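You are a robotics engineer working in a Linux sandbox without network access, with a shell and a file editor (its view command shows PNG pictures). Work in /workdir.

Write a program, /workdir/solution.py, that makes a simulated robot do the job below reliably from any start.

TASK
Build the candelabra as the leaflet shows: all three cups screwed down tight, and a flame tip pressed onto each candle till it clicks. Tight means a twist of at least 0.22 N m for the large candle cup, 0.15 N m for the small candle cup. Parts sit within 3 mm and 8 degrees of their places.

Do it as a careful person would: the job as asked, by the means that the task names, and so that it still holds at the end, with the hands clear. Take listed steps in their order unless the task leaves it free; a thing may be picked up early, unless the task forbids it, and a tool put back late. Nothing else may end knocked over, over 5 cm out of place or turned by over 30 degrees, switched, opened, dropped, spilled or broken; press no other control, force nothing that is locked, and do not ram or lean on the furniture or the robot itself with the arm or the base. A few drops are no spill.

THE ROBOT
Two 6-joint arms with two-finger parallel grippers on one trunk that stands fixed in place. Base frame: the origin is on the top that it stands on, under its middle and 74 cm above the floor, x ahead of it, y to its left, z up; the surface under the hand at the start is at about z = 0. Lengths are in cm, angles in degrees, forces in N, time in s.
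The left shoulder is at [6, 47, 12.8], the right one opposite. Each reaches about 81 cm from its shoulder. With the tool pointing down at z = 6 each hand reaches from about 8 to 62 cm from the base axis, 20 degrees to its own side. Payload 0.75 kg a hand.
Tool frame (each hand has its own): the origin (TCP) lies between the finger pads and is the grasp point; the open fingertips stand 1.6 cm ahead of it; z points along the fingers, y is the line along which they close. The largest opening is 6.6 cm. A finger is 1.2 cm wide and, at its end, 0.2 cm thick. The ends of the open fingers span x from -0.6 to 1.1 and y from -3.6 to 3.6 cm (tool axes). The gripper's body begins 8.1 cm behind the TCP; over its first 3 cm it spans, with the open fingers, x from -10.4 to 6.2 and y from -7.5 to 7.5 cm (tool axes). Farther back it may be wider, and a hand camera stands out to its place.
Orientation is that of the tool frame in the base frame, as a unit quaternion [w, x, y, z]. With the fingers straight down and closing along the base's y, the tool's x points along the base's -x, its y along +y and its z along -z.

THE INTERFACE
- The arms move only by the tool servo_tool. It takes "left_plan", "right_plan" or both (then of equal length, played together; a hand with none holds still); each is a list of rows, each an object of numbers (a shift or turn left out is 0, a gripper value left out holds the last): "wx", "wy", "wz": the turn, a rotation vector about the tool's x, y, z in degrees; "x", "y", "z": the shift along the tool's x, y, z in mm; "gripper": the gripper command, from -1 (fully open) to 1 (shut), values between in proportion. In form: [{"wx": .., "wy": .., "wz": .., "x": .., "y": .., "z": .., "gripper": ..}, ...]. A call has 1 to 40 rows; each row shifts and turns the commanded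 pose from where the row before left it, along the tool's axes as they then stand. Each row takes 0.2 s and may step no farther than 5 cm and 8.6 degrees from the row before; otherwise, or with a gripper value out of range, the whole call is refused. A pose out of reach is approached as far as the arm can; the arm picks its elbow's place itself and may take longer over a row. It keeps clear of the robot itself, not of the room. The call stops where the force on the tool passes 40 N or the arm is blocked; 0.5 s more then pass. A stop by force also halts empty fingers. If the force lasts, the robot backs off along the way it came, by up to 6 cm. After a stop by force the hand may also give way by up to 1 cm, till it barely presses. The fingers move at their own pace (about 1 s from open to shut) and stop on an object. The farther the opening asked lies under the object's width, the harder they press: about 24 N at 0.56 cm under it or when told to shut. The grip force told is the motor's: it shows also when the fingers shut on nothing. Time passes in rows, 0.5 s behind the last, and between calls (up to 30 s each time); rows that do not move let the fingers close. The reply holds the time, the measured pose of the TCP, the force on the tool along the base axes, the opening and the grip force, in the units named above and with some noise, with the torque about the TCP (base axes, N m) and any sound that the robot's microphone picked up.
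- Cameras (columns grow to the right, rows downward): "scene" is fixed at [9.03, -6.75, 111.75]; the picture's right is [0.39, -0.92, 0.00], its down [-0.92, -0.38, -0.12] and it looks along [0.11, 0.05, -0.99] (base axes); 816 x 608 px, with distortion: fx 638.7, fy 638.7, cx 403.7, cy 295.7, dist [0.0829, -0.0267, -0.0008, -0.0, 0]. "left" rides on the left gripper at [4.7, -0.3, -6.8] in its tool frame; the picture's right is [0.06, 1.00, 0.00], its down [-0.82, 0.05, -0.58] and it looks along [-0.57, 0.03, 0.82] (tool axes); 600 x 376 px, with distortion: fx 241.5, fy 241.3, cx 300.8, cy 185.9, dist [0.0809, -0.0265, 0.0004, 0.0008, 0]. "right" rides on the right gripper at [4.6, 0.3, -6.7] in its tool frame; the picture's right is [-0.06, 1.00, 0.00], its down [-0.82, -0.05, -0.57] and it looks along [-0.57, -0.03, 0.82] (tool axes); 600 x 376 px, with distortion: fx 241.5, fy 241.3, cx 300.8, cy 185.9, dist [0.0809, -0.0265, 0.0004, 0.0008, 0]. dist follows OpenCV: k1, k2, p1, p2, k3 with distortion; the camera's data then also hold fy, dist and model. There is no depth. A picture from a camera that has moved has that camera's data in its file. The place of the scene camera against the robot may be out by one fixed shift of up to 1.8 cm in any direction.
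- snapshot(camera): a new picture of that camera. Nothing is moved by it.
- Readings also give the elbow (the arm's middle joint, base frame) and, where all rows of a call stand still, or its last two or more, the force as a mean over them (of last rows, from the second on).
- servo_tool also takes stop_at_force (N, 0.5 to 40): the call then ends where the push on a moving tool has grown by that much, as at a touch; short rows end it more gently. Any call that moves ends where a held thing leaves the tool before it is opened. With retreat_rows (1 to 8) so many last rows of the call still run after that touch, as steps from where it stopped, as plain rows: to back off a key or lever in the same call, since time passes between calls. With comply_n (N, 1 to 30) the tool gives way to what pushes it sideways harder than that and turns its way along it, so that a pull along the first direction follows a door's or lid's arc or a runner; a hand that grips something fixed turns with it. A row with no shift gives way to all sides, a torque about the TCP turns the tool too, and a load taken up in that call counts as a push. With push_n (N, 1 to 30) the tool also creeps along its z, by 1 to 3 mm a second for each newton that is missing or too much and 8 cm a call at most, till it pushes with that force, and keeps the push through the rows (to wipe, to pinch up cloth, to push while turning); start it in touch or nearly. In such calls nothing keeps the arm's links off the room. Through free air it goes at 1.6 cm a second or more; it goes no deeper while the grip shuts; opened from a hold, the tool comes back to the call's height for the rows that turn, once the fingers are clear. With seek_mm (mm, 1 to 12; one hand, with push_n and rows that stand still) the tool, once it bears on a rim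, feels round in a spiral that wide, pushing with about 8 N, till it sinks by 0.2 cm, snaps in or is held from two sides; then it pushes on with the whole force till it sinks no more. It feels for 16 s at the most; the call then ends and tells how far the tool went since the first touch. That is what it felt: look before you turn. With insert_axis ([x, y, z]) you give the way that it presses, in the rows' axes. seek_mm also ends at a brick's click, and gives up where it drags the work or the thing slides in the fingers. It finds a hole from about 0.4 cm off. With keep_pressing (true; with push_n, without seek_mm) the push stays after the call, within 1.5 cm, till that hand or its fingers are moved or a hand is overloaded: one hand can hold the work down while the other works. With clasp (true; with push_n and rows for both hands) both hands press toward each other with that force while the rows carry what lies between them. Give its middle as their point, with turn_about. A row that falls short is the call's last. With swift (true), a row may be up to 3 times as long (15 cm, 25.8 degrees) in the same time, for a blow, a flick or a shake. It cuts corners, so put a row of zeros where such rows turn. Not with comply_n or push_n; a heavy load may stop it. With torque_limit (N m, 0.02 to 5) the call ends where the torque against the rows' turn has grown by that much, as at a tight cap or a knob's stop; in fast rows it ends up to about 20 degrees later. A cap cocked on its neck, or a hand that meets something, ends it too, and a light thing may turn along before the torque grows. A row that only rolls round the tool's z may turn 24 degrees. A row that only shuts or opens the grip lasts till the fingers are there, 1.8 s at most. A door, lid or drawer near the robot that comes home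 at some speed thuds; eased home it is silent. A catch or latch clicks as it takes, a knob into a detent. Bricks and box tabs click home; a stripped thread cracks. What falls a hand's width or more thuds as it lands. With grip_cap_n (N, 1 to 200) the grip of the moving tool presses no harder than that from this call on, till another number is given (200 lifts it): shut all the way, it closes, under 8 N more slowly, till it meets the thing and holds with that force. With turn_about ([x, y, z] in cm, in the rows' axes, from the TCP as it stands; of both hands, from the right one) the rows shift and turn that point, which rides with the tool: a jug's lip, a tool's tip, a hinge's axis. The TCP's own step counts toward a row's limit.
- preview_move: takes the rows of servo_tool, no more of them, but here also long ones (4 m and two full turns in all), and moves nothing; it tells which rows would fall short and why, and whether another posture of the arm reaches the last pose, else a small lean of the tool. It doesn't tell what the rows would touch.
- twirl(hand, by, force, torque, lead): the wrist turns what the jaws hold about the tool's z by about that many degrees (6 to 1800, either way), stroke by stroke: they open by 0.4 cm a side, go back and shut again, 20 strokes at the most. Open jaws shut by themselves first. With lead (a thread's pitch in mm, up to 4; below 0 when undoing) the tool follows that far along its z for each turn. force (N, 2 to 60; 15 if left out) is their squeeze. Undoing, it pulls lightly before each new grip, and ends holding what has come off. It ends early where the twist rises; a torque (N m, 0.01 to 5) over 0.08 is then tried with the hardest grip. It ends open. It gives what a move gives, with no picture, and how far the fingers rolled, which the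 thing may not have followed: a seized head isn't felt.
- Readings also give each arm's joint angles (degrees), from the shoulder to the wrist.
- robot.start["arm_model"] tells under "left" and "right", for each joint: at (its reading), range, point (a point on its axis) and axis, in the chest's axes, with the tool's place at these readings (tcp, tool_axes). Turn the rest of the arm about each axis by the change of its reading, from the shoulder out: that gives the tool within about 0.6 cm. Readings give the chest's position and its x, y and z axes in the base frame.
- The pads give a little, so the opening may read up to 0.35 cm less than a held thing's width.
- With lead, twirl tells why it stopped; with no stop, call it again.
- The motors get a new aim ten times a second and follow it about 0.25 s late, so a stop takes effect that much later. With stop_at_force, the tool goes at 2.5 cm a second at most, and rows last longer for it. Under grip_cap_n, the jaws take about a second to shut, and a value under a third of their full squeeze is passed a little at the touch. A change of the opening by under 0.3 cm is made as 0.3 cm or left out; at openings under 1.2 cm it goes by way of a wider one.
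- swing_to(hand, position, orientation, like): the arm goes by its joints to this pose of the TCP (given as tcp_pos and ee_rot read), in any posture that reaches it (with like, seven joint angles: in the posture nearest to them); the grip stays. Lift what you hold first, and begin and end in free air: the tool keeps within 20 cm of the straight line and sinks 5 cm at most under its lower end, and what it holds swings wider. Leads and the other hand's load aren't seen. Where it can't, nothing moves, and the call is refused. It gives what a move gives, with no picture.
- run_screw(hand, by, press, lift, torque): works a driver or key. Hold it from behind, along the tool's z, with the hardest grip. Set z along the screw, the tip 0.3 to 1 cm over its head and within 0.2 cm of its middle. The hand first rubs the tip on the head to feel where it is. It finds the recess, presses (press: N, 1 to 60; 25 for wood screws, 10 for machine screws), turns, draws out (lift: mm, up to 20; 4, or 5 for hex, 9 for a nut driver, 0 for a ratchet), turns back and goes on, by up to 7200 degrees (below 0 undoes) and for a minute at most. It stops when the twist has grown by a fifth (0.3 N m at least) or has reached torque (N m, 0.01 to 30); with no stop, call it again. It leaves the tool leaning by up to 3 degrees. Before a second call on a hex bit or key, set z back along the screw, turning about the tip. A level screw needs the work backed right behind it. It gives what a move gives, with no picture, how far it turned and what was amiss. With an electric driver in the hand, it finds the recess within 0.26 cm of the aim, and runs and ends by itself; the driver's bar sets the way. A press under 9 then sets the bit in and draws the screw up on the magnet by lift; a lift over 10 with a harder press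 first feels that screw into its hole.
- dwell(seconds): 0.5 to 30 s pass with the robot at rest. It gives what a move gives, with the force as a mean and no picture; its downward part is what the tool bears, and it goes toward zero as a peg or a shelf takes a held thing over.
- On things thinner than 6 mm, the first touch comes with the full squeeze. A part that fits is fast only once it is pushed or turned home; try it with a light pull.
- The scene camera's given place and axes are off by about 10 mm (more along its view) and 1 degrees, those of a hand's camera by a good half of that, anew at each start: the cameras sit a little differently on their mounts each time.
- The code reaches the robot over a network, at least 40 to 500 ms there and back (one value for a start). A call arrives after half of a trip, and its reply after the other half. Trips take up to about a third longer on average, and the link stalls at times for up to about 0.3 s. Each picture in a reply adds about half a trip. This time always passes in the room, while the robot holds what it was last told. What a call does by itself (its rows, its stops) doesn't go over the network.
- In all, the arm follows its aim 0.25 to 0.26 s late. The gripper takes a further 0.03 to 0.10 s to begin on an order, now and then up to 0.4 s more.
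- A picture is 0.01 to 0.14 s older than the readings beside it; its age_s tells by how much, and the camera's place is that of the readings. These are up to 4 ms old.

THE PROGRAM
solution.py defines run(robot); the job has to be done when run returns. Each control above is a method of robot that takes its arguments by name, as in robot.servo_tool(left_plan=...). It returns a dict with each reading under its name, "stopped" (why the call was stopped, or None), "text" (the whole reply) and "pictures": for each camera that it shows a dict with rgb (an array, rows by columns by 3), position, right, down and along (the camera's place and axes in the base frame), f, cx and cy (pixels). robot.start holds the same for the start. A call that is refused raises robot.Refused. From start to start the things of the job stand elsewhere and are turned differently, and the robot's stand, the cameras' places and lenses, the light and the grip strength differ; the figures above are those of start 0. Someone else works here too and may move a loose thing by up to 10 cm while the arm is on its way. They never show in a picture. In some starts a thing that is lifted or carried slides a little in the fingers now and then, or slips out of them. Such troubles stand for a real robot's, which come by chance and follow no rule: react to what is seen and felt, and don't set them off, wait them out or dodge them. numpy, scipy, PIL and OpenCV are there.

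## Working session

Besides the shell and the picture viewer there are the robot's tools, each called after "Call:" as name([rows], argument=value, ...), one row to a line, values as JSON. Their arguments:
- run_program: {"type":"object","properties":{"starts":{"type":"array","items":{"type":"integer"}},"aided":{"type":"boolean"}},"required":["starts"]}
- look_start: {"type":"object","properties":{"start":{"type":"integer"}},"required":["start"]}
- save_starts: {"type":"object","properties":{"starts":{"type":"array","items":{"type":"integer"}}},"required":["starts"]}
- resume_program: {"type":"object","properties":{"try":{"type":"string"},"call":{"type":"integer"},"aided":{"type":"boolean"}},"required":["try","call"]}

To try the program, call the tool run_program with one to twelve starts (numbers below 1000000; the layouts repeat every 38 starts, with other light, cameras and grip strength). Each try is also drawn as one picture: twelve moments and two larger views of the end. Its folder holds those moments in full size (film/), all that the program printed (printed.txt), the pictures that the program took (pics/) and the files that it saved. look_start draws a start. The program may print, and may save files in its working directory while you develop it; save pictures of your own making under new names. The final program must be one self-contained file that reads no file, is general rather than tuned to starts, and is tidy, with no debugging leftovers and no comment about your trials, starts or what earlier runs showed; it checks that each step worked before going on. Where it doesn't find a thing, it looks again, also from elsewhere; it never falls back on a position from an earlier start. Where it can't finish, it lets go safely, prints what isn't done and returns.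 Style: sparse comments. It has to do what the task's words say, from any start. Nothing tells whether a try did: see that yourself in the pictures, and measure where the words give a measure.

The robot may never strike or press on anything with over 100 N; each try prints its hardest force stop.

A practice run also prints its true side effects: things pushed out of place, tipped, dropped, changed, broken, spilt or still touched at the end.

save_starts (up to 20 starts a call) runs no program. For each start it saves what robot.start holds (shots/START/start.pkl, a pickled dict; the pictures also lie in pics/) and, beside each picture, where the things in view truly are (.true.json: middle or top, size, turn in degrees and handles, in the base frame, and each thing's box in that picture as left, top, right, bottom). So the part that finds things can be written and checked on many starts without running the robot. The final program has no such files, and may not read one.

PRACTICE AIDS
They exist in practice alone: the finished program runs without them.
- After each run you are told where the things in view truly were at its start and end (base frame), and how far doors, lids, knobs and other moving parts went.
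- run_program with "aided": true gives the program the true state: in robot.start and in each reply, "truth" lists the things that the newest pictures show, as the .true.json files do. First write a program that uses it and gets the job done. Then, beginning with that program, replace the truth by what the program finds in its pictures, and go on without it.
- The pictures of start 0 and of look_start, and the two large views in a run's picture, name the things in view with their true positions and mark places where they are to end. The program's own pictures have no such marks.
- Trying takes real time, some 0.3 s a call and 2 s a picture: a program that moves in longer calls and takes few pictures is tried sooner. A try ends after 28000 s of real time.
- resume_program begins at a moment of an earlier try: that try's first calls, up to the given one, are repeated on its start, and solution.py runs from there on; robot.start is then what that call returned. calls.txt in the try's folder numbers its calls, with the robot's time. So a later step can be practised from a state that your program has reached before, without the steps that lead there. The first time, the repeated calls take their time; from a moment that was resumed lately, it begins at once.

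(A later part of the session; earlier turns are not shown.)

```bash
cd /workdir; cat src/h_bench.py src/i_grasp.py src/j_skills.py
```

```text
# ---------------------------------------------------------------- the bench: what is where

# Where the left hand looks from: x, y, z, heading, tilt. The right hand mirrors it.
SURVEY = [(33, 29, 26, 105, 0), (28, 30, 26, 90, 0), (39, 34, 22, 45, 30), (44, 21, 28, 0, 0), (22, 20, 26, -45, 40),
          (30, 24, 26, -75, 0), (33, 11, 26, -90, 0), (38, 20, 26, -105, 35), (33, 42, 22, -135, 0),
          (42, 54, 22, -120, 0), (28, 21, 26, 165, 15)]
REST = (27, 45, 24, -30, 0)


def pillar(x, y, radius, low, high):
    return np.vstack([ring(radius, z, 1.5) for z in np.arange(low, high, 1.5)]) + [x, y, 0]


STAND = np.vstack([pillar(0, 0, 4.8, 0.5, 12), pillar(0, 0, 3, 12, 65)]
                  + [pillar(6, y, radius, 1, high) for y in (47, -47) for radius, high in ((11, 2), (7.5, 22))])
UNSEEN = np.vstack([corners(range(8, 48, 2), range(-22, 22, 2), [20]), corners(range(53, 70, 2), range(-40, 40, 2), [10, 18, 26])])


def station(arm, x, y, z, heading, tilt):
    return max(arm.solutions(placed(pointing(heading * arm.side, tilt), (x, y * arm.side, z))), key=lambda q: q[4])


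KIT = ['vase', 'bead', 'hub', 'upper column', 'large pan', 'large cup'] + ['arm', 'small pan', 'small cup'] * 2 \
    + ['candle', 'flame'] * 3
GRID_SHAPE = 80, 134
GRID = corners(*map(range, GRID_SHAPE), [0]) - [6, 70, 0]


def find_foot(sights, extra=()):
    large = [spot for sight in sights for spot in brass_spots(sight) if spot.area > 55 and spot.place[0] < 52]
    spots = max(grouped(large, 9), key=len, default=[])
    if len(spots) < 2:
        return None
    foot = Part('foot', shift(np.median([spot.place for spot in spots], 0) * [1, 1, 0]))
    plate = Body(SHAPES['foot'][:1], foot.chain)
    Fit([spot.sight.showing([plate]) for spot in spots] + list(extra), (35, 30, 25, 20, 15, 10, 8, 6, 4))
    return foot


def calibrate(arms, sights):
    """Finds the foot and the parts, and with them how the arms and cameras truly stand."""
    grips = []
    for arm in arms:
        own = [sight for sight in sights if sight.arm is arm]
        arm.table = table_colour(own)
        grips.append(finger_sight(arm, own))
        if Fit(grips[-1:], (60, 50, 40, 30, 20, 15, 10, 8, 6, 5, 4, 3, 2, 2)).score() < 0.5:
            raise Trouble(f'the {arm.name} camera does not show its fingers')
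    foot = find_foot(sights, grips)
    if foot is None:
        raise Trouble('the foot is not to be seen')
    bundle(sights, [foot], grips, (8, 6, 5, 4, 3, 2))
    links = [var for arm in arms for var in arm.calibration()]
    slack = [sight.hand[-1] for sight in sights]
    with spreads(links, 0), spreads(slack, 3):
        parts = [foot] + identify(sights, list(KIT), [foot], (False, False))
    bundle(sights, parts, grips, (6, 5, 4, 3, 2, 1.5))
    for var in links:
        var.spread = np.zeros(6)
    for arm in arms:
        arm.adopt_calibration()
    return parts


def clutter(sights, parts):
    """How high anything but the parts may stand on each cell of the grid."""
    votes = np.zeros((2, 2, len(GRID)))
    for sight in sights:
        bright, red, blue = tints(sight)
        bare = (blue > -0.2) & (blue < 0.09) & (abs(red) < 0.15) & (bright > -0.6)
        rack = (bright < -0.3) & (bright > -1.8) & (red > 0) & (blue > -0.3) & (blue < 0.45)
        blocked = covered(sight, [body for body in sight.bodies if body.margin is not None] + [p.body() for p in parts], 2)
        for tally, mask, height in zip(votes, (bare, rack), (0, RACK)):
            rays = GRID + Z * height - sight.pose[:3, 3]
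            pixels = sight.project(GRID + Z * height)
            seen = np.flatnonzero(sight.inside(pixels) & (unit(rays) @ sight.pose[:3, 2] > 0.4) & (unit(rays)[:, 2] < -0.4))
            column, row = pixels[seen].round().astype(int).T
            tally[0, seen] += mask[row, column] & ~blocked[row, column]
            tally[1, seen] += ~blocked[row, column]
    (bare, looks), (rack, rack_looks) = votes.reshape(2, 2, *GRID_SHAPE)
    rack = ndimage.binary_opening(rack > 0.6 * rack_looks, np.ones((2, 2)))
    rack = ndimage.binary_closing(rack, np.ones((7, 7)))
    beneath = (cKDTree(np.vstack([p.cloud()[:, :2] for p in parts])).query(GRID[:, :2])[0] < 2).reshape(GRID_SHAPE)
    unknown = (bare <= 0.3 * looks) & ~rack & ~beneath
    bulk = ndimage.binary_closing(ndimage.binary_opening(unknown, np.ones((3, 3))), np.ones((3, 3)))
    slope = np.where((GRID[:, 0] > 46) & (abs(GRID[:, 1]) < 45), 2.5, 0.8)
    return np.maximum(slope * ndimage.distance_transform_edt(bulk).ravel(), RACK * (rack | unknown).ravel())


class Bench:
    """The two arms among the parts."""

    def __init__(self, robot):
        self.link = Link(robot)
        self.arms = [Arm(self.link, 'left', 1), Arm(self.link, 'right', -1)]
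        self.parts, self.work, self.fixed, self.focus = [], [], np.vstack([STAND, UNSEEN]), np.zeros(3)

    def other(self, arm):
        return self.arms[arm is self.arms[0]]

    def standing(self, *skip):
        return [part for part in self.parts if part not in skip and all(part is not arm.held for arm in self.arms)]

    def obstacles(self, *skip):
        return np.vstack([self.fixed] + [part.cloud() for part in self.standing(*skip)])

    def space(self, arm):
        return Space(arm, np.vstack([self.obstacles(), self.other(arm).cloud()]), load=arm.load())

    def go(self, arm, q):
        space = self.space(arm)
        if not any(all(arm.travel(stop) for stop in space.route(q)) for _ in range(3)):
            raise Trouble(f'the {arm.name} arm does not follow its way')

    def rest(self, arm):
        q = station(arm, *REST)
        if abs(arm.joints - q).max() > 5:
            self.go(arm, q)

    def look(self, arm):
        sight = arm.look()
        sight.bodies += self.other(arm).bodies()[:2]
        return sight

    def missing(self):
        return list((collections.Counter(KIT + ['foot']) - collections.Counter(p.kind for p in self.parts)).elements())

    def tour(self):
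        sights = []
        self.rest(self.arms[1])
        for arm in self.arms:
            for view in SURVEY:
                self.go(arm, station(arm, *view))
                sights.append(self.look(arm))
            self.rest(arm)
        return sights

    def survey(self):
        for arm in self.arms:
            arm.travel(arm.joints - [0, 9, 0, 0, 0, 0])
        sights = self.tour()
        self.parts = calibrate(self.arms, sights)
        self.parts += identify(sights, self.missing(), self.parts, (False, True))
        for part in self.parts:
            part.ground()
        heights = clutter(sights, self.parts)
        tops = (GRID + Z * heights[:, None])[heights > 0]
        racks = tops[(tops[:, 2] == RACK) & (abs(tops[:, 0] - 32) < 18) & (abs(tops[:, 1]) < 45)]
        self.fixed = np.vstack([STAND, tops] + [racks + step for step in (X / 2, Y / 2, (X + Y) / 2)])
# ---------------------------------------------------------------- choosing how to hold a part

# Per kind: the point between the pads, the width there, how far the fingertips pass it, and their best tilt from its axis.
Grip = collections.namedtuple('Grip', 'point width depth tilt')
GRIPS = {'foot': Grip(17 * Z, 0.78, 0.9, 30), 'vase': Grip(2.5 * Z, 3.76, 0.7, 45), 'bead': Grip(1.05 * Z, 3.2, 0.5, 30),
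         'hub': Grip(1.6 * Z, 5.4, 0.7, 30), 'upper column': Grip(3.3 * Z, 2.1, 0.7, 30),
         'large pan': Grip(0.78 * Z, 5.8, 0.4, 20), 'small pan': Grip(0.78 * Z, 4.6, 0.4, 20),
         'large cup': Grip(2.4 * Z, 3.3, 0.8, 0), 'small cup': Grip(2.4 * Z, 2.7, 0.8, 0),
         'arm': Grip(STUD * X + 4.69 * Z, 1.8, 0.4, 60), 'candle': Grip(4.8 * Z, 2.0, 0.7, 30),
         'flame': Grip(1.1 * Z, 1.5, 0.6, 20)}
TILTS = (0, 15, 25, 35, 45, 55, 65, 80)
SPINS = [turn(Z * angle) for angle in range(0, 360, 15)]
STANDOFF = 6


def grasp(kind, heading, tilt, roll):
    """The tool's pose in the part's frame."""
    pad = np.array([0.3 * (tilt > 0), 0, 1.6 - GRIPS[kind].depth])
    return shift(GRIPS[kind].point) @ pointing(heading, tilt, roll) @ shift(-pad)


def headings(kind, tilt):
    """A slanting hand keeps to the sides of a candle arm."""
    return [a for a in range(0, 360, 15) if kind != 'arm' or tilt < 30 or abs(a % 180 - 90) <= 30]


def gape(kind, extra=2.2):
    return min(WIDEST, GRIPS[kind].width + extra)


class Seat:
    """Where a part may go: poses that are all equally good, and from how high it has to come down to them."""

    def __init__(self, poses, rise=3.0, fall=0.0, tilts=TILTS, grips=None):
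        self.poses, self.rise, self.fall, self.tilts, self.grips = poses, rise, fall, tilts, grips


class Plan:
    def __init__(self, cost, arm, grip, pick, pose, put, fall):
        self.cost, self.arm, self.grip, self.pick, self.pose, self.put, self.fall = cost, arm, grip, pick, pose, put, fall


class Chooser:
    """Finds the best way for one arm to take a part and bring it to a seat."""

    def __init__(self, arm, kind, points):
        self.arm, self.kind, self.memory = arm, kind, {}
        self.open = Space(arm, points, gape(kind))
        self.narrow = Space(arm, points, gape(kind, 1.0))
        self.itself = Space(arm, CLOUDS[kind] + 50 * Z, gape(kind))

    def recall(self, method, T, *more):
        key = (method.__name__, *more, *T.round(2).ravel())
        if key not in self.memory:
            self.memory[key] = method(T, *more)
        return self.memory[key]

    def posture(self, T, rise):
        """The strain and the joints for a tool pose, with room to draw back and to rise."""
        options = []
        for q in self.arm.solutions(T) if T[2, 2] < 0.1 else []:
            near = [nearest(self.arm.solutions(P), q) for P in (T @ shift(-STANDOFF * Z), shift(rise * Z) @ T)]
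            if all(p is not None and p[4] * q[4] > 0 and abs(p - q).max() < 45 for p in near):
                options.append((max(map(strain, near + [q])) + 3 * (q[4] < 0) + (q[3] / 100) ** 2, q))
        return min(options, key=first, default=(np.inf, None))

    def crowding(self, space, poses, q):
        least = np.full(2, 9.0)
        for T in poses:
            least = np.minimum(least, space.gaps(T))
            if least[0] < 0.12 or least[1] < 0.6:
                return np.inf
        return np.inf if space.forearm_gap(q) < 1.5 else 0.4 / (least[0] + 0.3) + 1.5 / (least[1] + 0.3)

    def fits(self, grip):
        return all(min(self.itself.gaps(shift(50 * Z) @ grip @ shift(-d * Z))) > 0.15 for d in (0, 1.5, 3))

    def taking(self, T):
        poses = [T @ shift(-d * Z) for d in (0, 2, 4, STANDOFF)] + [shift(4 * Z) @ T]
        return self.crowding(self.open, poses, self.recall(self.posture, T, 4)[1])

    def putting(self, T, rise, most):
        """The crowding on the way down, and how far the part has to be left to slide by itself."""
        q = self.recall(self.posture, T, rise)[1]
        for fall in np.arange(0, most + 0.1, 1.0):
            low = shift(fall * Z) @ T
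            poses = [low @ shift(-d * Z) for d in (0, 2, 4)] + [shift(h * Z) @ T for h in np.arange(fall + 2, rise, 2.5)]
            cost = self.crowding(self.narrow, poses, q)
            if cost < np.inf:
                return cost + 0.6 * fall, fall
        return np.inf, 0

    def best(self, pose, seat, limit=25.0):
        """The best plan from where the part lies; where the seat names grips, it is in the hand already."""
        rise, grips, pairs = seat.rise, seat.grips, []
        for tilt, grip in grips or [(tilt, grasp(self.kind, heading, tilt, roll)) for tilt in seat.tilts
                                    for heading in headings(self.kind, tilt) for roll in (0, 180)]:
            cost = 0 if grips else 0.6 * self.recall(self.posture, pose @ grip, 4)[0] + ((tilt - GRIPS[self.kind].tilt) / 25) ** 2
            if cost < limit:
                pairs += [(cost + self.recall(self.posture, goal @ grip, rise)[0], grip, goal) for goal in seat.poses]
        plan = None
        for cost, grip, goal in sorted(pairs, key=first):
            if cost + 0.5 > limit:
                break
            if not grips:
                cost += self.recall(self.taking, pose @ grip) if self.recall(self.fits, grip) else np.inf
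            if cost < limit:
                extra, fall = self.recall(self.putting, goal @ grip, rise, seat.fall)
                if cost + extra < limit:
                    limit = cost + extra
                    plan = Plan(limit, self.arm, grip, self.recall(self.posture, pose @ grip, 4)[1], goal,
                                self.recall(self.posture, goal @ grip, rise)[1], fall)
        return plan
# ---------------------------------------------------------------- looking at, taking and holding parts

CLOSE = (14, 11, 8, 6, 4, 3, 2, 1.5, 1.5)
VIEWS = [pointing(heading, tilt, roll) @ shift(-far * Z) for heading in range(0, 360, 20) for tilt in (15, 30, 45, 60)
         for roll in (0, 60, 120, -120, -60) for far in (6, 10)]


class Hands(Bench):
    def near(self, point, within, *skip):
        return [part for part in self.standing(*skip) if norm(part.cloud() - point, axis=1).min() < within]

    def vantage(self, arm, patch, margin=2.0):
        """A posture from which the camera has a clear, slanting view of some points."""
        point, space = patch.mean(0), self.space(arm)
        blockers = [part.body(0) for part in self.near(point, 10)] + self.other(arm).bodies()
        options, best = [], (np.inf, None)
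        for T in shift(point) @ VIEWS:
            slant = between((T @ arm.mount.T)[:3, 3] - point, Z)
            options += [(strain(q) + 3 * (q[4] < 0) + ((slant - 55) / 15) ** 2 + abs(q - arm.joints).sum() / 100, T, q)
                        for q in arm.solutions(T)]
        for cost, T, q in sorted(options, key=first):
            if cost > best[0]:
                break
            cost += 12 * (1 - arm.imagine(T, blockers).sees(patch).mean())
            if cost < best[0] and space.room(q) > margin:
                best = cost, q
        if best[1] is None:
            raise Trouble(f'the {arm.name} hand finds no place to look from')
        return best[1]

    def resight(self, arm, part):
        """Looks at a part before taking it. Returns its pose as this arm will meet it."""
        sight, before, expected = self.look(arm), part.pose, part.centre
        if part in self.work:
            self.gauge(arm, [sight], expected)
            return part.pose
        part.lay(before)
        with spreads(sight.hand[-1:], 2):
            score = settle(part, [sight], CLOSE, self.near(expected, 8, part))
        note('resight', part.kind, score, sight, part)
        if score < 0.45:
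            part.lay(before)
            raise Trouble(f'the {part.kind} is not where it was')
        felt = resolve(sight.hand[:-1])[0] @ inv(resolve(sight.hand)[0]) @ part.pose
        part.ground()
        if norm(part.centre - expected) > 1.2:
            raise Trouble(f'the {part.kind} has moved')
        return felt

    def take(self, plan, part):
        arm = plan.arm
        self.focus = part.centre
        self.rest(self.other(arm))
        arm.grip(WIDEST)
        self.go(arm, arm.posture(part.pose @ plan.grip @ shift(-STANDOFF * Z), plan.pick))
        arm.way_out = [arm.pose]
        for distances in ((4.5, 3), (2, 1.2, 0.6, 0.2, 0, 0)):
            goal = self.resight(arm, part) @ plan.grip
            arm.grip(gape(part.kind))
            left = arm.creep(goal, goal[:3, 2], distances, Z, free=0, give=0.5)
        note('reached', left, arm.error(goal))
        if left > 0.5:
            raise Trouble(f'the fingers do not get round the {part.kind}')
        arm.grip(0)
        if not arm.holds(part):
            raise Trouble(f'the fingers missed the {part.kind}')
        arm.held, arm.hold, arm.way_out = part, inv(plan.grip), []

    def lift(self, arm):
        arm.creep(shift(4 * Z) @ arm.pose, Z, (3.7, 3.3, 2.7, 1.5, 0))
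        self.check_hold(arm)

    def check_hold(self, arm):
        """Measures how the part sits in the fingers; it may have swung about their line of closing."""
        sight, fits = self.look(arm), []
        for swing, reaches, doubt in ((1, CLOSE[2:], 0), (1, (25, 20, 16) + CLOSE, 0.02), (20, (25, 20, 16) + CLOSE, 0.06)):
            links = arm.hold_links(swing)
            view = sight.showing([Body(SHAPES[arm.held.kind], sight.hand + links)])
            fits.append((Fit([view], reaches).score() - doubt, resolve(links)[0]))
            note('hold', arm, fits[-1][0], view, twist(inv(links[0].prior) @ links[0].T), swing)
        score, arm.hold = max(fits, key=first)
        if not arm.holds(arm.held) or score < 0.3:
            raise Trouble(f'the {arm.held.kind} slipped in the fingers')

    def viewpoints(self, arm, hover, point):
        """Two tool poses near hover from which the camera sees a point past the part that it holds."""
        space, patch, options = self.space(arm), point + ring(0.7, 0, 0.8), []
        for offset in np.vstack([ring(2, 0, 1.5), ring(3.5, 0.5, 2.3), ring(5, 1, 2.6)]):
            T = shift(offset) @ hover
            view, q = arm.imagine(T), nearest(arm.solutions(T), arm.joints)
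            if q is not None and abs(q - arm.joints).max() < 40 and min(space.gaps(T)) > 0.7:
                seen = view.sees(patch) & view.inside(view.project(patch), 25)
                options.append((seen.mean() - 0.03 * norm(offset) - 0.1 * strain(q), T, point - view.pose[:3, 3]))
        pairs = [(a[0] + b[0] + min(between(a[2], b[2]), 25) / 25, a[1], b[1]) for a, b in itertools.combinations(options, 2)]
        for _, A, B in sorted(pairs, key=first)[::-1]:
            if all(min(space.gaps(blend(P, Q, t))) > 0.6 for P, Q in ((hover, A), (A, B), (B, hover)) for t in (0.33, 0.67)):
                return A, B
        return [hover]

    def gauge(self, arm, sights, point):
        """Fits the work round a point, and the part held, to some sights, all as this arm meets them."""
        work = {part: part.body() for part in self.near(point, 6) if part in self.work}
        links, views = arm.hold_links(1) if arm.held else [], []
        self.work[0].chain[0].prior = self.work[0].chain[0].T
        for sight in sights:
            hand = sight.hand if sight.arm is arm else views[-1].hand
            views.append(sight.showing([*work.values()] + ([Body(SHAPES[arm.held.kind], hand + links)] if links else [])))
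        with spreads([s.hand[-1] for s in sights], 3), spreads([s.hand[-1] for s in sights if s.arm is arm], 0.03):
            fit = Fit(views, CLOSE)
        note('gauge', arm, fit, views, self.work[0], point, links, work)
        if fit.score(*work.values()) < 0.3:
            raise Trouble('the candelabra is not where it was')
        if links:
            arm.hold = resolve(links)[0]
        return {part: fit.score(body) for part, body in work.items()}

    def lower(self, arm, target, heights, free, give=0.3, leak=0.0):
        """Lowers the held part toward a pose, through these heights over it. Returns the height reached."""
        return arm.creep(target @ inv(arm.hold), -target[:3, 2], heights, arm.hold[:3, 3], free, give, leak=leak)

    def release(self, arm, back=4.0):
        arm.grip(gape(arm.held.kind, 1.0))
        arm.held, arm.way_out = None, []
        goal = arm.pose @ shift(-back * Z)
        arm.creep(goal, -goal[:3, 2], np.linspace(back, 0, 5)[1:])
```

```bash
cd /workdir; cat src/k_fetch.py src/l_build.py
```

```text
# ---------------------------------------------------------------- bringing parts within reach, and finding them again

SPOTS = corners(range(10, 46, 2), range(-40, 40, 2), [0])


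def resting(kind, spot):
    """The ways in which a part may be left at a spot on the table."""
    if kind != 'arm':
        return [shift(spot) @ spin for spin in SPINS]
    flat = turn(Y * -4) @ turn(X * 90) @ shift(-CENTRES[kind])
    flat = shift(-Z * apply(flat, CLOUDS[kind])[:, 2].min()) @ flat
    return [shift(spot) @ spin @ flat for spin in SPINS]


def footprint(site):
    """The table under the finished candelabra."""
    return apply(site, np.vstack([ring(6, 0, 1), ring(3, 0, 1), ring(2.5, 0, 1) + 8 * X, ring(2.5, 0, 1) - 8 * X, 0 * Z]))


def cheapest(choosers, pose, seat, limit=25.0):
    plan = None
    for chooser in choosers:
        plan = chooser.best(pose, seat, plan.cost if plan else limit) or plan
    return plan


class Fetcher(Hands):
    site = None

    def loose(self, kind=None):
        return [part for part in self.standing(*self.work) if kind in (None, part.kind)]

    def choosers(self, part):
        points = self.obstacles(part)
        return [Chooser(arm, part.kind, points) for arm in self.arms]

    def free_spots(self, part, near, count):
        """Open places on the table, spread out, the best first."""
        size, taken = np.ptp(CLOUDS[part.kind][:, 0]) / 2, self.obstacles(part)
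        if part.kind != 'foot':
            taken = np.vstack([taken, footprint(self.site)])
        room = cKDTree(taken[:, :2]).query(SPOTS[:, :2])[0] - size
        cost, spots = norm(SPOTS - near, axis=1) / 8 + 12 / room.clip(0.1, 8), []
        for spot in SPOTS[cost.argsort()][:(room > 2.5).sum()]:
            if all(norm(spot - other) > 6 for other in spots):
                spots.append(spot)
        return spots[:count]

    def relay(self, part, choosers, seat, limit):
        """A plan that takes a part to a spot from where it can be taken to its seat."""
        best = None
        for spot in self.free_spots(part, self.site[:3, 3] * [1, 0, 0], 8):
            poses = resting(part.kind, spot)
            for group in [[T] for T in poses[::2]] if part.kind == 'arm' else [poses]:
                second = cheapest(choosers, group[0], seat, min(limit, 12))
                opener = second and cheapest(choosers, part.pose, Seat(group), limit - second.cost)
                if opener:
                    best, limit = opener, opener.cost + second.cost
            if best and limit < 9:
                break
        return best

    def fetch(self, parts, seat):
        """Takes one of these parts in a hand that can bring it to the seat."""
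        for _ in range(4):
            options = []
            for part in parts:
                choosers = self.choosers(part)
                plan = cheapest(choosers, part.pose, seat)
                options.append((plan.cost if plan else 28 + norm(part.centre - self.site[:3, 3]) / 99, plan, part, choosers))
            for cost, plan, part, choosers in sorted(options, key=first):
                detour = self.relay(part, choosers, seat, cost - 3) if cost > 8 else None
                if detour or plan:
                    break
            else:
                raise Trouble(f'neither hand can take the {part.kind} to its place')
            note('plan', part, detour or plan, not detour)
            self.take(detour or plan, part)
            self.lift((detour or plan).arm)
            if not detour:
                return plan
            self.set_down(detour)
            parts = [part]
        raise Trouble(f'the {part.kind} does not come within reach')

    def set_down(self, plan):
        arm, part = plan.arm, plan.arm.held
        self.focus = plan.pose[:3, 3]
        self.go(arm, arm.posture(shift(3 * Z) @ plan.pose @ inv(arm.hold), plan.put))
        self.check_hold(arm)
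        self.lower(arm, plan.pose, (2.2, 1.5, 1, 0.6, 0.3, 0.1, -0.1, -0.3), 0.5, 0.25)
        part.lay(placed(plan.pose, [*(arm.pose @ arm.hold)[:2, 3], plan.pose[2, 3]]))
        self.release(arm)
        self.resight(arm, part)

    def put_aside(self, part, arm=None):
        """Moves a part, from the table or from this arm's hand, to a free spot."""
        choosers = [c for c in self.choosers(part) if arm in (None, c.arm)]
        pose = arm.pose @ arm.hold if arm else part.pose
        for spot in self.free_spots(part, pose[:3, 3] * [1, 1, 0], 12):
            seat = Seat(resting(part.kind, spot), grips=arm and [(0, inv(arm.hold))])
            plan = cheapest(choosers, pose, seat, 12)
            if plan:
                note('plan', part, plan, 'aside')
                if arm is None:
                    self.take(plan, part)
                    self.lift(plan.arm)
                return self.set_down(plan)
        raise Trouble(f'there is no free spot for the {part.kind}')

    def review(self, sights):
        """Drops the loose parts that are not where they were, and looks for the missing ones."""
        for part in self.loose():
            views, before = best_views(sights, part.centre), part.pose
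            if views and norm(views[0].pose[:3, 3] - part.centre) < 42:
                part.lay(before)
                score = settle(part, views, CLOSE[2:], self.near(part.centre, 10, part))
                note('review', part.kind, score, part.centre)
                part.ground()
                if score < 0.4:
                    self.parts.remove(part)
        if 'foot' in self.missing():
            self.parts += filter(None, [find_foot(sights)])
        with spreads([sight.hand[-1] for sight in sights], 2):
            found = identify(sights, self.missing(), self.parts)
        for part in found:
            part.ground()
        self.parts += found
        note('found', [(p.kind, p.centre, between(p.pose[:3, 2], Z)) for p in found], self.missing(), sights, self.parts)

    def search(self, kind=None):
        """Looks the table over, from where the trouble was outward, till nothing of this kind is missing."""
        sights = []
        for arm in self.arms[::1 if self.focus[1] > 0 else -1]:
            self.rest(self.other(arm))
            arm.grip(WIDEST)
            space = self.space(arm)
            stations = [q for q in (station(arm, *view) for view in SURVEY) if space.room(q) > 2.5]
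            stations.sort(key=lambda q: between(*self.gaze(arm, q)) + norm(self.gaze(arm, q)[1]))
            for group in (stations[:3], stations[3:]):
                for q in group:
                    self.go(arm, q)
                    sights.append(self.look(arm))
                self.review(sights)
                if not any(kind in (None, other) for other in self.missing()):
                    return

    def gaze(self, arm, q):
        T = arm.frame(q)
        return T[:3, 2], self.focus - (T @ arm.mount.T)[:3, 3]
# ---------------------------------------------------------------- building

# Per step: the kind, the index in the work of the part that carries it, its place there,
# how far over that place it meets its seat, and how far it may be left to slide by itself.
Step = collections.namedtuple('Step', 'kind host place lead fall', defaults=[0])
ROD, PITCH = 19.7, 0.125
STEPS = [Step(kind, 0, shift(z * Z), ROD - z, fall) for kind, z, fall in
         (('vase', 3, 5), ('bead', 7.8, 4), ('hub', 9.8, 3), ('upper column', 12.55, 0), ('large pan', 18.15, 0),
          ('large cup', 18.53, 0))]
STEPS += [Step('arm', 3, turn(Z * a) @ shift((SOCKET, 0, 0.35)), 2.4) for a in (0, 180)]
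STEPS += [Step(kind, host, shift((STUD, 0, z)), 6.63 - z) for kind, z in (('small pan', 5.18), ('small cup', 5.56))
          for host in (7, 8)]
STEPS += [Step('candle', host, shift(1.5 * Z), 1.9) for host in (11, 12, 6)]
STEPS += [Step('flame', host, shift(6.15 * Z), 0.57) for host in (13, 14, 15)]
BRACED = ('large cup', 'small pan', 'small cup', 'flame')
TORQUES = {'large cup': 0.36, 'small cup': 0.28}


class Builder(Fetcher):
    def choose_site(self, foot):
        """Where the candelabra is to stand, its arms along x, so that both hands reach it and few parts are in the way."""
        options = []
        for x, y in [foot.pose[:2, 3], *corners(range(17, 28), [*range(-14, -5), *range(6, 15)])]:
            site = shift((x, y, 0)) @ turn(Z * -15 * np.sign(y))
            if cKDTree(self.fixed[:, :2]).query(footprint(site)[:, :2])[0].min() > 1:
                cost = len(self.in_the_way(site, foot)) + (abs(x - 22) / 4) ** 3 + (abs(abs(y) - 10) / 3.5) ** 3 + 0.7 * (y > 0)
                options.append((cost + 0.5 * (norm(site[:2, 3] - foot.pose[:2, 3]) > 0), site))
        return min(options, key=first)[1]

    def in_the_way(self, site, foot):
        tree = cKDTree(footprint(site)[:, :2])
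        return [part for part in self.loose() if part is not foot and part.cloud()[:, 2].min() < 1
                and tree.query(part.cloud()[:, :2])[0].min() < 1.8]

    def prepare(self):
        """Clears the site and stands the foot on it."""
        foot = self.stock('foot')[0]
        self.site = self.choose_site(foot)
        note('site', self.site[:3, 3], foot.pose[:3, 3], [p.kind for p in self.in_the_way(self.site, foot)])
        for part in sorted(self.in_the_way(self.site, foot), key=lambda p: -p.centre[2]):
            self.put_aside(part)
        if norm(foot.pose[:2, 3] - self.site[:2, 3]) > 1:
            self.set_down(self.fetch([foot], Seat(resting('foot', self.site[:3, 3]))))
        self.site = placed(self.site, foot.pose[:3, 3] * [1, 1, 0])
        foot.chain = [Var(self.site @ shift(15 * Z), (0.4, 0.4, 0.1), (0.3, 0.3, 0)), shift(-15 * Z)]
        self.work = [foot]

    def stock(self, kind):
        if not self.loose(kind):
            self.search(kind)
        if not self.loose(kind):
            raise Trouble(f'no {kind} is to be found')
        return self.loose(kind)

    def seat(self, step):
        place = self.work[step.host].pose @ step.place
        if step.kind == 'arm':
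            return Seat([place], step.lead + 1)
        spins = [turn(Z * a) for a in (-5, 0, 5, 175, 180, 185)] if step.kind == 'hub' else SPINS
        return Seat([place @ spin for spin in spins], step.lead + 2.5, step.fall, (0,) if step.kind in TORQUES else TILTS)

    def bring(self, step):
        """Fetches a part and starts it on its seat."""
        host = self.work[step.host]
        plan = self.fetch(self.stock(step.kind), self.seat(step))
        arm, place = plan.arm, inv(host.pose) @ plan.pose
        self.focus = plan.pose[:3, 3]
        (self.plug if step.kind == 'arm' else self.thread)(plan, host, place @ shift(step.lead * Z))
        arm.way_out = []
        self.work.append(arm.held)
        arm.held.mount(host, place, *PLAY.get(step.kind, (0.03, 0.4, 0)))
        return arm, plan.fall

    def brace(self, arm, load):
        """Holds the foot down with shut fingertips, away from the point where the other hand works."""
        foot, options = self.work[0].pose[:3, 3], []
        busy = np.vstack([pillar(*load[:2], 4, load[2], load[2] + 7), pillar(*load[:2], 10, load[2] + 7, load[2] + 18)])
        still = Space(arm, self.obstacles(self.work[0]), 0)
        moving = Space(arm, np.vstack([busy, self.other(arm).cloud()]), 0)
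        for spot in foot + ring(3.9, 1.72, 1.4):
            for aside, tilt, roll in itertools.product((-35, 0, 35), (25, 35, 45), range(0, 360, 45)):
                T = placed(pointing(bearing(foot - spot) + aside, tilt, roll), spot) @ shift(-1.6 * Z)
                cost = 0.04 * (spot - foot)[:2] @ (load - foot)[:2] + (tilt / 45) ** 2
                options += [(cost + strain(q) + 3 * (q[4] < 0), T, q) for q in arm.solutions(T)]
        best = np.inf, None, None
        for cost, T, q in sorted(options, key=first):
            if cost + 1.5 > best[0]:
                break
            above = shift(2.5 * Z) @ T
            room = min(still.gaps(T)[1], *still.gaps(above), still.forearm_gap(q), min(moving.gaps(above)) - 1,
                       moving.forearm_gap(q) - 2)
            if room > 1 and cost + 4.5 / min(room, 3) < best[0]:
                best = cost + 4.5 / min(room, 3), T, q
        _, T, q = best
        if T is None:
            raise Trouble(f'the {arm.name} hand finds no place to hold the foot down')
        arm.grip(0)
        self.go(arm, arm.posture(shift(2.5 * Z) @ T, q))
        arm.way_out = [shift(2.5 * Z) @ T]
        arm.creep(T, -Z, (1.7, 1, 0.5, 0.2, 0), 1.6 * Z)
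        arm.press(-Z, 10, 15, keep_pressing=True)
        note('braced', arm, best[0], T, q)

    def thread(self, plan, host, mouth):
        """Starts a round part on its rod, or in its cup."""
        arm = plan.arm
        self.go(arm, arm.posture(shift(2.5 * Z) @ host.pose @ mouth @ inv(arm.hold), plan.put))
        if arm.held.kind in BRACED:
            self.brace(self.other(arm), (host.pose @ mouth)[:3, 3])
        for _ in range(3):
            self.check_hold(arm)
            hover, sights = shift(2.5 * Z) @ host.pose @ mouth @ inv(arm.hold), []
            for T in self.viewpoints(arm, hover, (host.pose @ mouth)[:3, 3]):
                arm.slide(T)
                sights.append(self.look(arm))
            self.gauge(arm, sights, (host.pose @ mouth)[:3, 3])
            target, point = host.pose @ mouth, arm.hold[:3, 3]
            goal, way = target @ inv(arm.hold), -target[:3, 2]
            sway = arm.sway(goal, way, point)
            arm.slide(shift(-2.5 * way) @ placed(turn(2.5 * sway) @ target, target[:3, 3]) @ inv(arm.hold))
            arm.way_out = [arm.pose]
            note('checkpoint', self, 'over')
            depth = -arm.creep(goal, way, np.r_[2.15, 1.8, 1.5, np.arange(1.2, -0.81, -0.25)], point, 0.3, 0.4, sway)
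            note('entered', arm, depth)
            if depth < 0.3:
                note('reply', arm.press(way, 5, seek_mm=4))
                depth = -arm.error(goal, point)[0] @ way
                note('entered', arm, depth)
            if depth >= 0.3:
                return
            self.back_out(arm)
        raise Trouble(f'the {arm.held.kind} does not go on')

    def plug(self, plan, hub, mouth):
        """Starts a candle arm's peg in its socket: in from the side, under the pan, with the other hand watching."""
        arm, watcher = plan.arm, self.other(plan.arm)

        def tool(out, up):
            return hub.pose @ mouth @ shift((out, 0, up)) @ inv(arm.hold)

        def measure():
            self.gauge(arm, [self.look(arm), self.look(watcher)], (hub.pose @ mouth)[:3, 3])

        self.go(arm, arm.posture(tool(3.5, 0.9), plan.put))
        self.check_hold(arm)
        watcher.grip(WIDEST)
        self.go(watcher, self.vantage(watcher, apply(hub.pose @ mouth, corners((0, 0.8), (-0.5, 0.5), (0.1, 1))), 4.5))
        measure()
        arm.way_out = [tool(0.3, 0.8), tool(3.5, 0.9)]
        arm.slide(tool(1.5, 0.9), pace=0.7)
        note('checkpoint', self, 'over')
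        for _ in range(4):
            arm.slide(tool(0.15, 0.8), 0.15, 0.5)
            self.check_hold(arm)
            measure()
            goal, point = tool(0, 0), arm.hold[:3, 3]
            depth = -arm.creep(goal, -Z, (0.7, 0.6, 0.5, 0.4, 0.3, 0.2, 0.1, 0, -0.15, -0.3, -0.45, -0.6), point, 0.2, 0.3)
            note('entered', arm, depth)
            measure()
            if (inv(hub.pose @ mouth) @ arm.pose @ arm.hold)[2, 3] < -0.3:
                return
        raise Trouble('the peg does not go into its socket')

    def back_out(self, arm):
        while arm.way_out:
            arm.slide(arm.way_out.pop(0), pace=0.7)

    def take_again(self, step, part):
        """Grips a part that is on its seat but not yet home."""
        seat = self.seat(step)
        plan = cheapest(self.choosers(part), part.pose, Seat([part.pose], 0, 0, seat.tilts))
        if plan is None:
            raise Trouble(f'neither hand can take the {part.kind} where it sits')
        self.take(plan, part)
        if step.kind in BRACED:
            self.brace(self.other(plan.arm), part.pose[:3, 3])
        return plan.arm, step.fall and 1

    def height(self, arm, step):
        """How far the held part is over its place."""
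        return (inv(self.work[step.host].pose @ step.place) @ arm.pose @ arm.hold)[2, 3]

    def slide_home(self, arm, step, fall):
        place = self.work[step.host].pose @ step.place
        place = placed(aligned(arm.pose @ arm.hold, place[:3, 2]), place[:3, 3]) if step.kind != 'arm' else place
        heights = np.r_[np.arange(self.height(arm, step) - 0.6, fall + 0.5, -0.6), fall + 0.25, fall + 0.1]
        if self.height(arm, step) > fall + 0.25:
            note('down', self.lower(arm, place, heights, 99, 0.7 if step.host else 1.3, 0.3))

    def regrip(self, arm, axis):
        """Lets go of the cup, turns the wrist back, and grips again on the cup's axis."""
        arm.grip(gape(arm.held.kind, 1.4))
        arm.roll(-150 - arm.joints[5], 20)
        goal = placed(aligned(arm.pose, -Z), axis)
        for _ in range(5):
            gap, angle = arm.error(goal, Z)
            if norm(gap[:2]) < 0.08 and abs(gap[2]) < 0.2:
                break
            arm.push(0.7 * gap, 0.4 * angle)
        note('regrip', 10 * gap, angle)
        arm.grip(0)
        if not arm.holds(arm.held):
            raise Trouble(f'the fingers missed the {arm.held.kind}')

    def screw(self, arm, step):
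        """Turns the held cup down, stroke by stroke, until it takes its torque beyond the wrist's own friction."""
        idle, turned = [], 0
        for _ in range(10):
            start = arm.joints[5]
            if start < 120 and arm.roll(150 - start, 6, 0.25, torque_limit=0.1):
                idle.append(arm.torque)
            elif start < 120:
                friction, last = np.median(idle or [0.15]), 0
                for _ in range(25):
                    arm.roll(2, 3)
                    note('fine', arm.joints[5], arm.torque, friction)
                    if min(last, arm.torque) > friction + TORQUES[step.kind]:
                        arm.roll(-2, 3)
                        return
                    if arm.joints[5] > 168:
                        break
                    last = arm.torque
            turned += arm.joints[5] - start
            note('stroke', turned, idle)
            height = GRIPS[step.kind].point[2] + 0.8 + max(0, 0.45 - turned * PITCH / 360)
            self.regrip(arm, apply(self.work[step.host].pose @ step.place, height * Z))
        raise Trouble(f'the {step.kind} does not get tight')

    def snap(self, arm):
        """Presses the held flame on, harder and harder, till it clicks."""
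        for force in (8, 14, 20, 26):
            if self.link.clicks:
                return
            note('reply', arm.press(-Z, force, 6))
            note('entered', arm, force)
        if not self.link.clicks:
            raise Trouble('the flame does not click')

    def confirm(self, arm, step, part):
        """Looks whether the part sits in its place."""
        link, nominal = part.chain[-1], part.chain[-1].prior
        patch = apply(part.pose, CLOUDS[part.kind].clip(None, [99, 99, 2.5 + 4 * (part.kind == 'arm')])[::7])
        arm.grip(WIDEST) if self.space(arm).room(arm.joints) > 2 else None
        self.go(arm, self.vantage(arm, part.centre + 1.3 * (patch - part.centre)))
        arm.grip(WIDEST)
        sight, best = self.look(arm), (0, nominal)
        with spreads([link], np.array([1, 1, 10, 2, 2, 1])):
            for height in np.arange(0, step.lead, 0.5):
                link.T = link.prior = nominal @ shift(height * Z)
                best = max(best, (self.gauge(arm, [sight], part.centre).get(part, 0), link.T), key=first)
                if best[0] > 0.55:
                    break
        score, link.T = best
        link.prior, error = nominal, twist(inv(nominal) @ link.T)
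        note('confirm', part, score, error)
        if score < 0.4:
            self.work.remove(part)
            self.parts.remove(part)
            raise Trouble(f'the {part.kind} is not on its seat')
        if error[2] > 0.2:
            link.prior = link.T
            raise Trouble(f'the {part.kind} sits {error[2]:.1f} cm too high')

    def fit(self, number):
        step = STEPS[number - 1]
        self.link.clicks = 0
        arm, fall = self.bring(step) if len(self.work) == number else self.take_again(step, self.work[number])
        part = arm.held
        if step.kind in TORQUES:
            self.screw(arm, step)
        elif step.kind == 'flame':
            self.snap(arm)
        else:
            self.slide_home(arm, step, fall)
        self.release(arm)
        self.back_out(self.other(arm))
        part.chain[-1].prior = part.chain[-1].T = placed(part.chain[-1].prior, step.place[:3, 3])
        self.confirm(arm, step, part)

    def let_go(self):
        """Empties the hands without dropping anything, and draws them back."""
        for arm in sorted(self.arms, key=lambda arm: not arm.held):
            arm.forget_aim()
            if arm.held in self.work:
                self.release(arm)
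            elif arm.held and arm.opening < max(0.3, GRIPS[arm.held.kind].width - 0.9):
                self.parts.remove(arm.held)
                arm.held = None
            elif not arm.held and arm.way_out and arm.opening > 0.3:
                arm.grip(min(arm.opening + 1.5, WIDEST))
            self.back_out(arm)
        for arm in self.arms:
            if arm.held:
                self.rest(self.other(arm))
                self.put_aside(arm.held, arm)

    def attempt(self, action, *arguments):
        for count in range(6):
            try:
                if count:
                    self.let_go()
                    self.search()
                return action(*arguments)
            except Trouble as trouble:
                print(f'Trouble: {trouble}.')
                note('trouble', self, trouble)
        raise Trouble('it went wrong too often')


PLAY = {'hub': (0.03, 0.4, 8), 'arm': (0.04, 1, 1.5), 'candle': ((0.1, 0.1, 0.03), 1, 0)}
```

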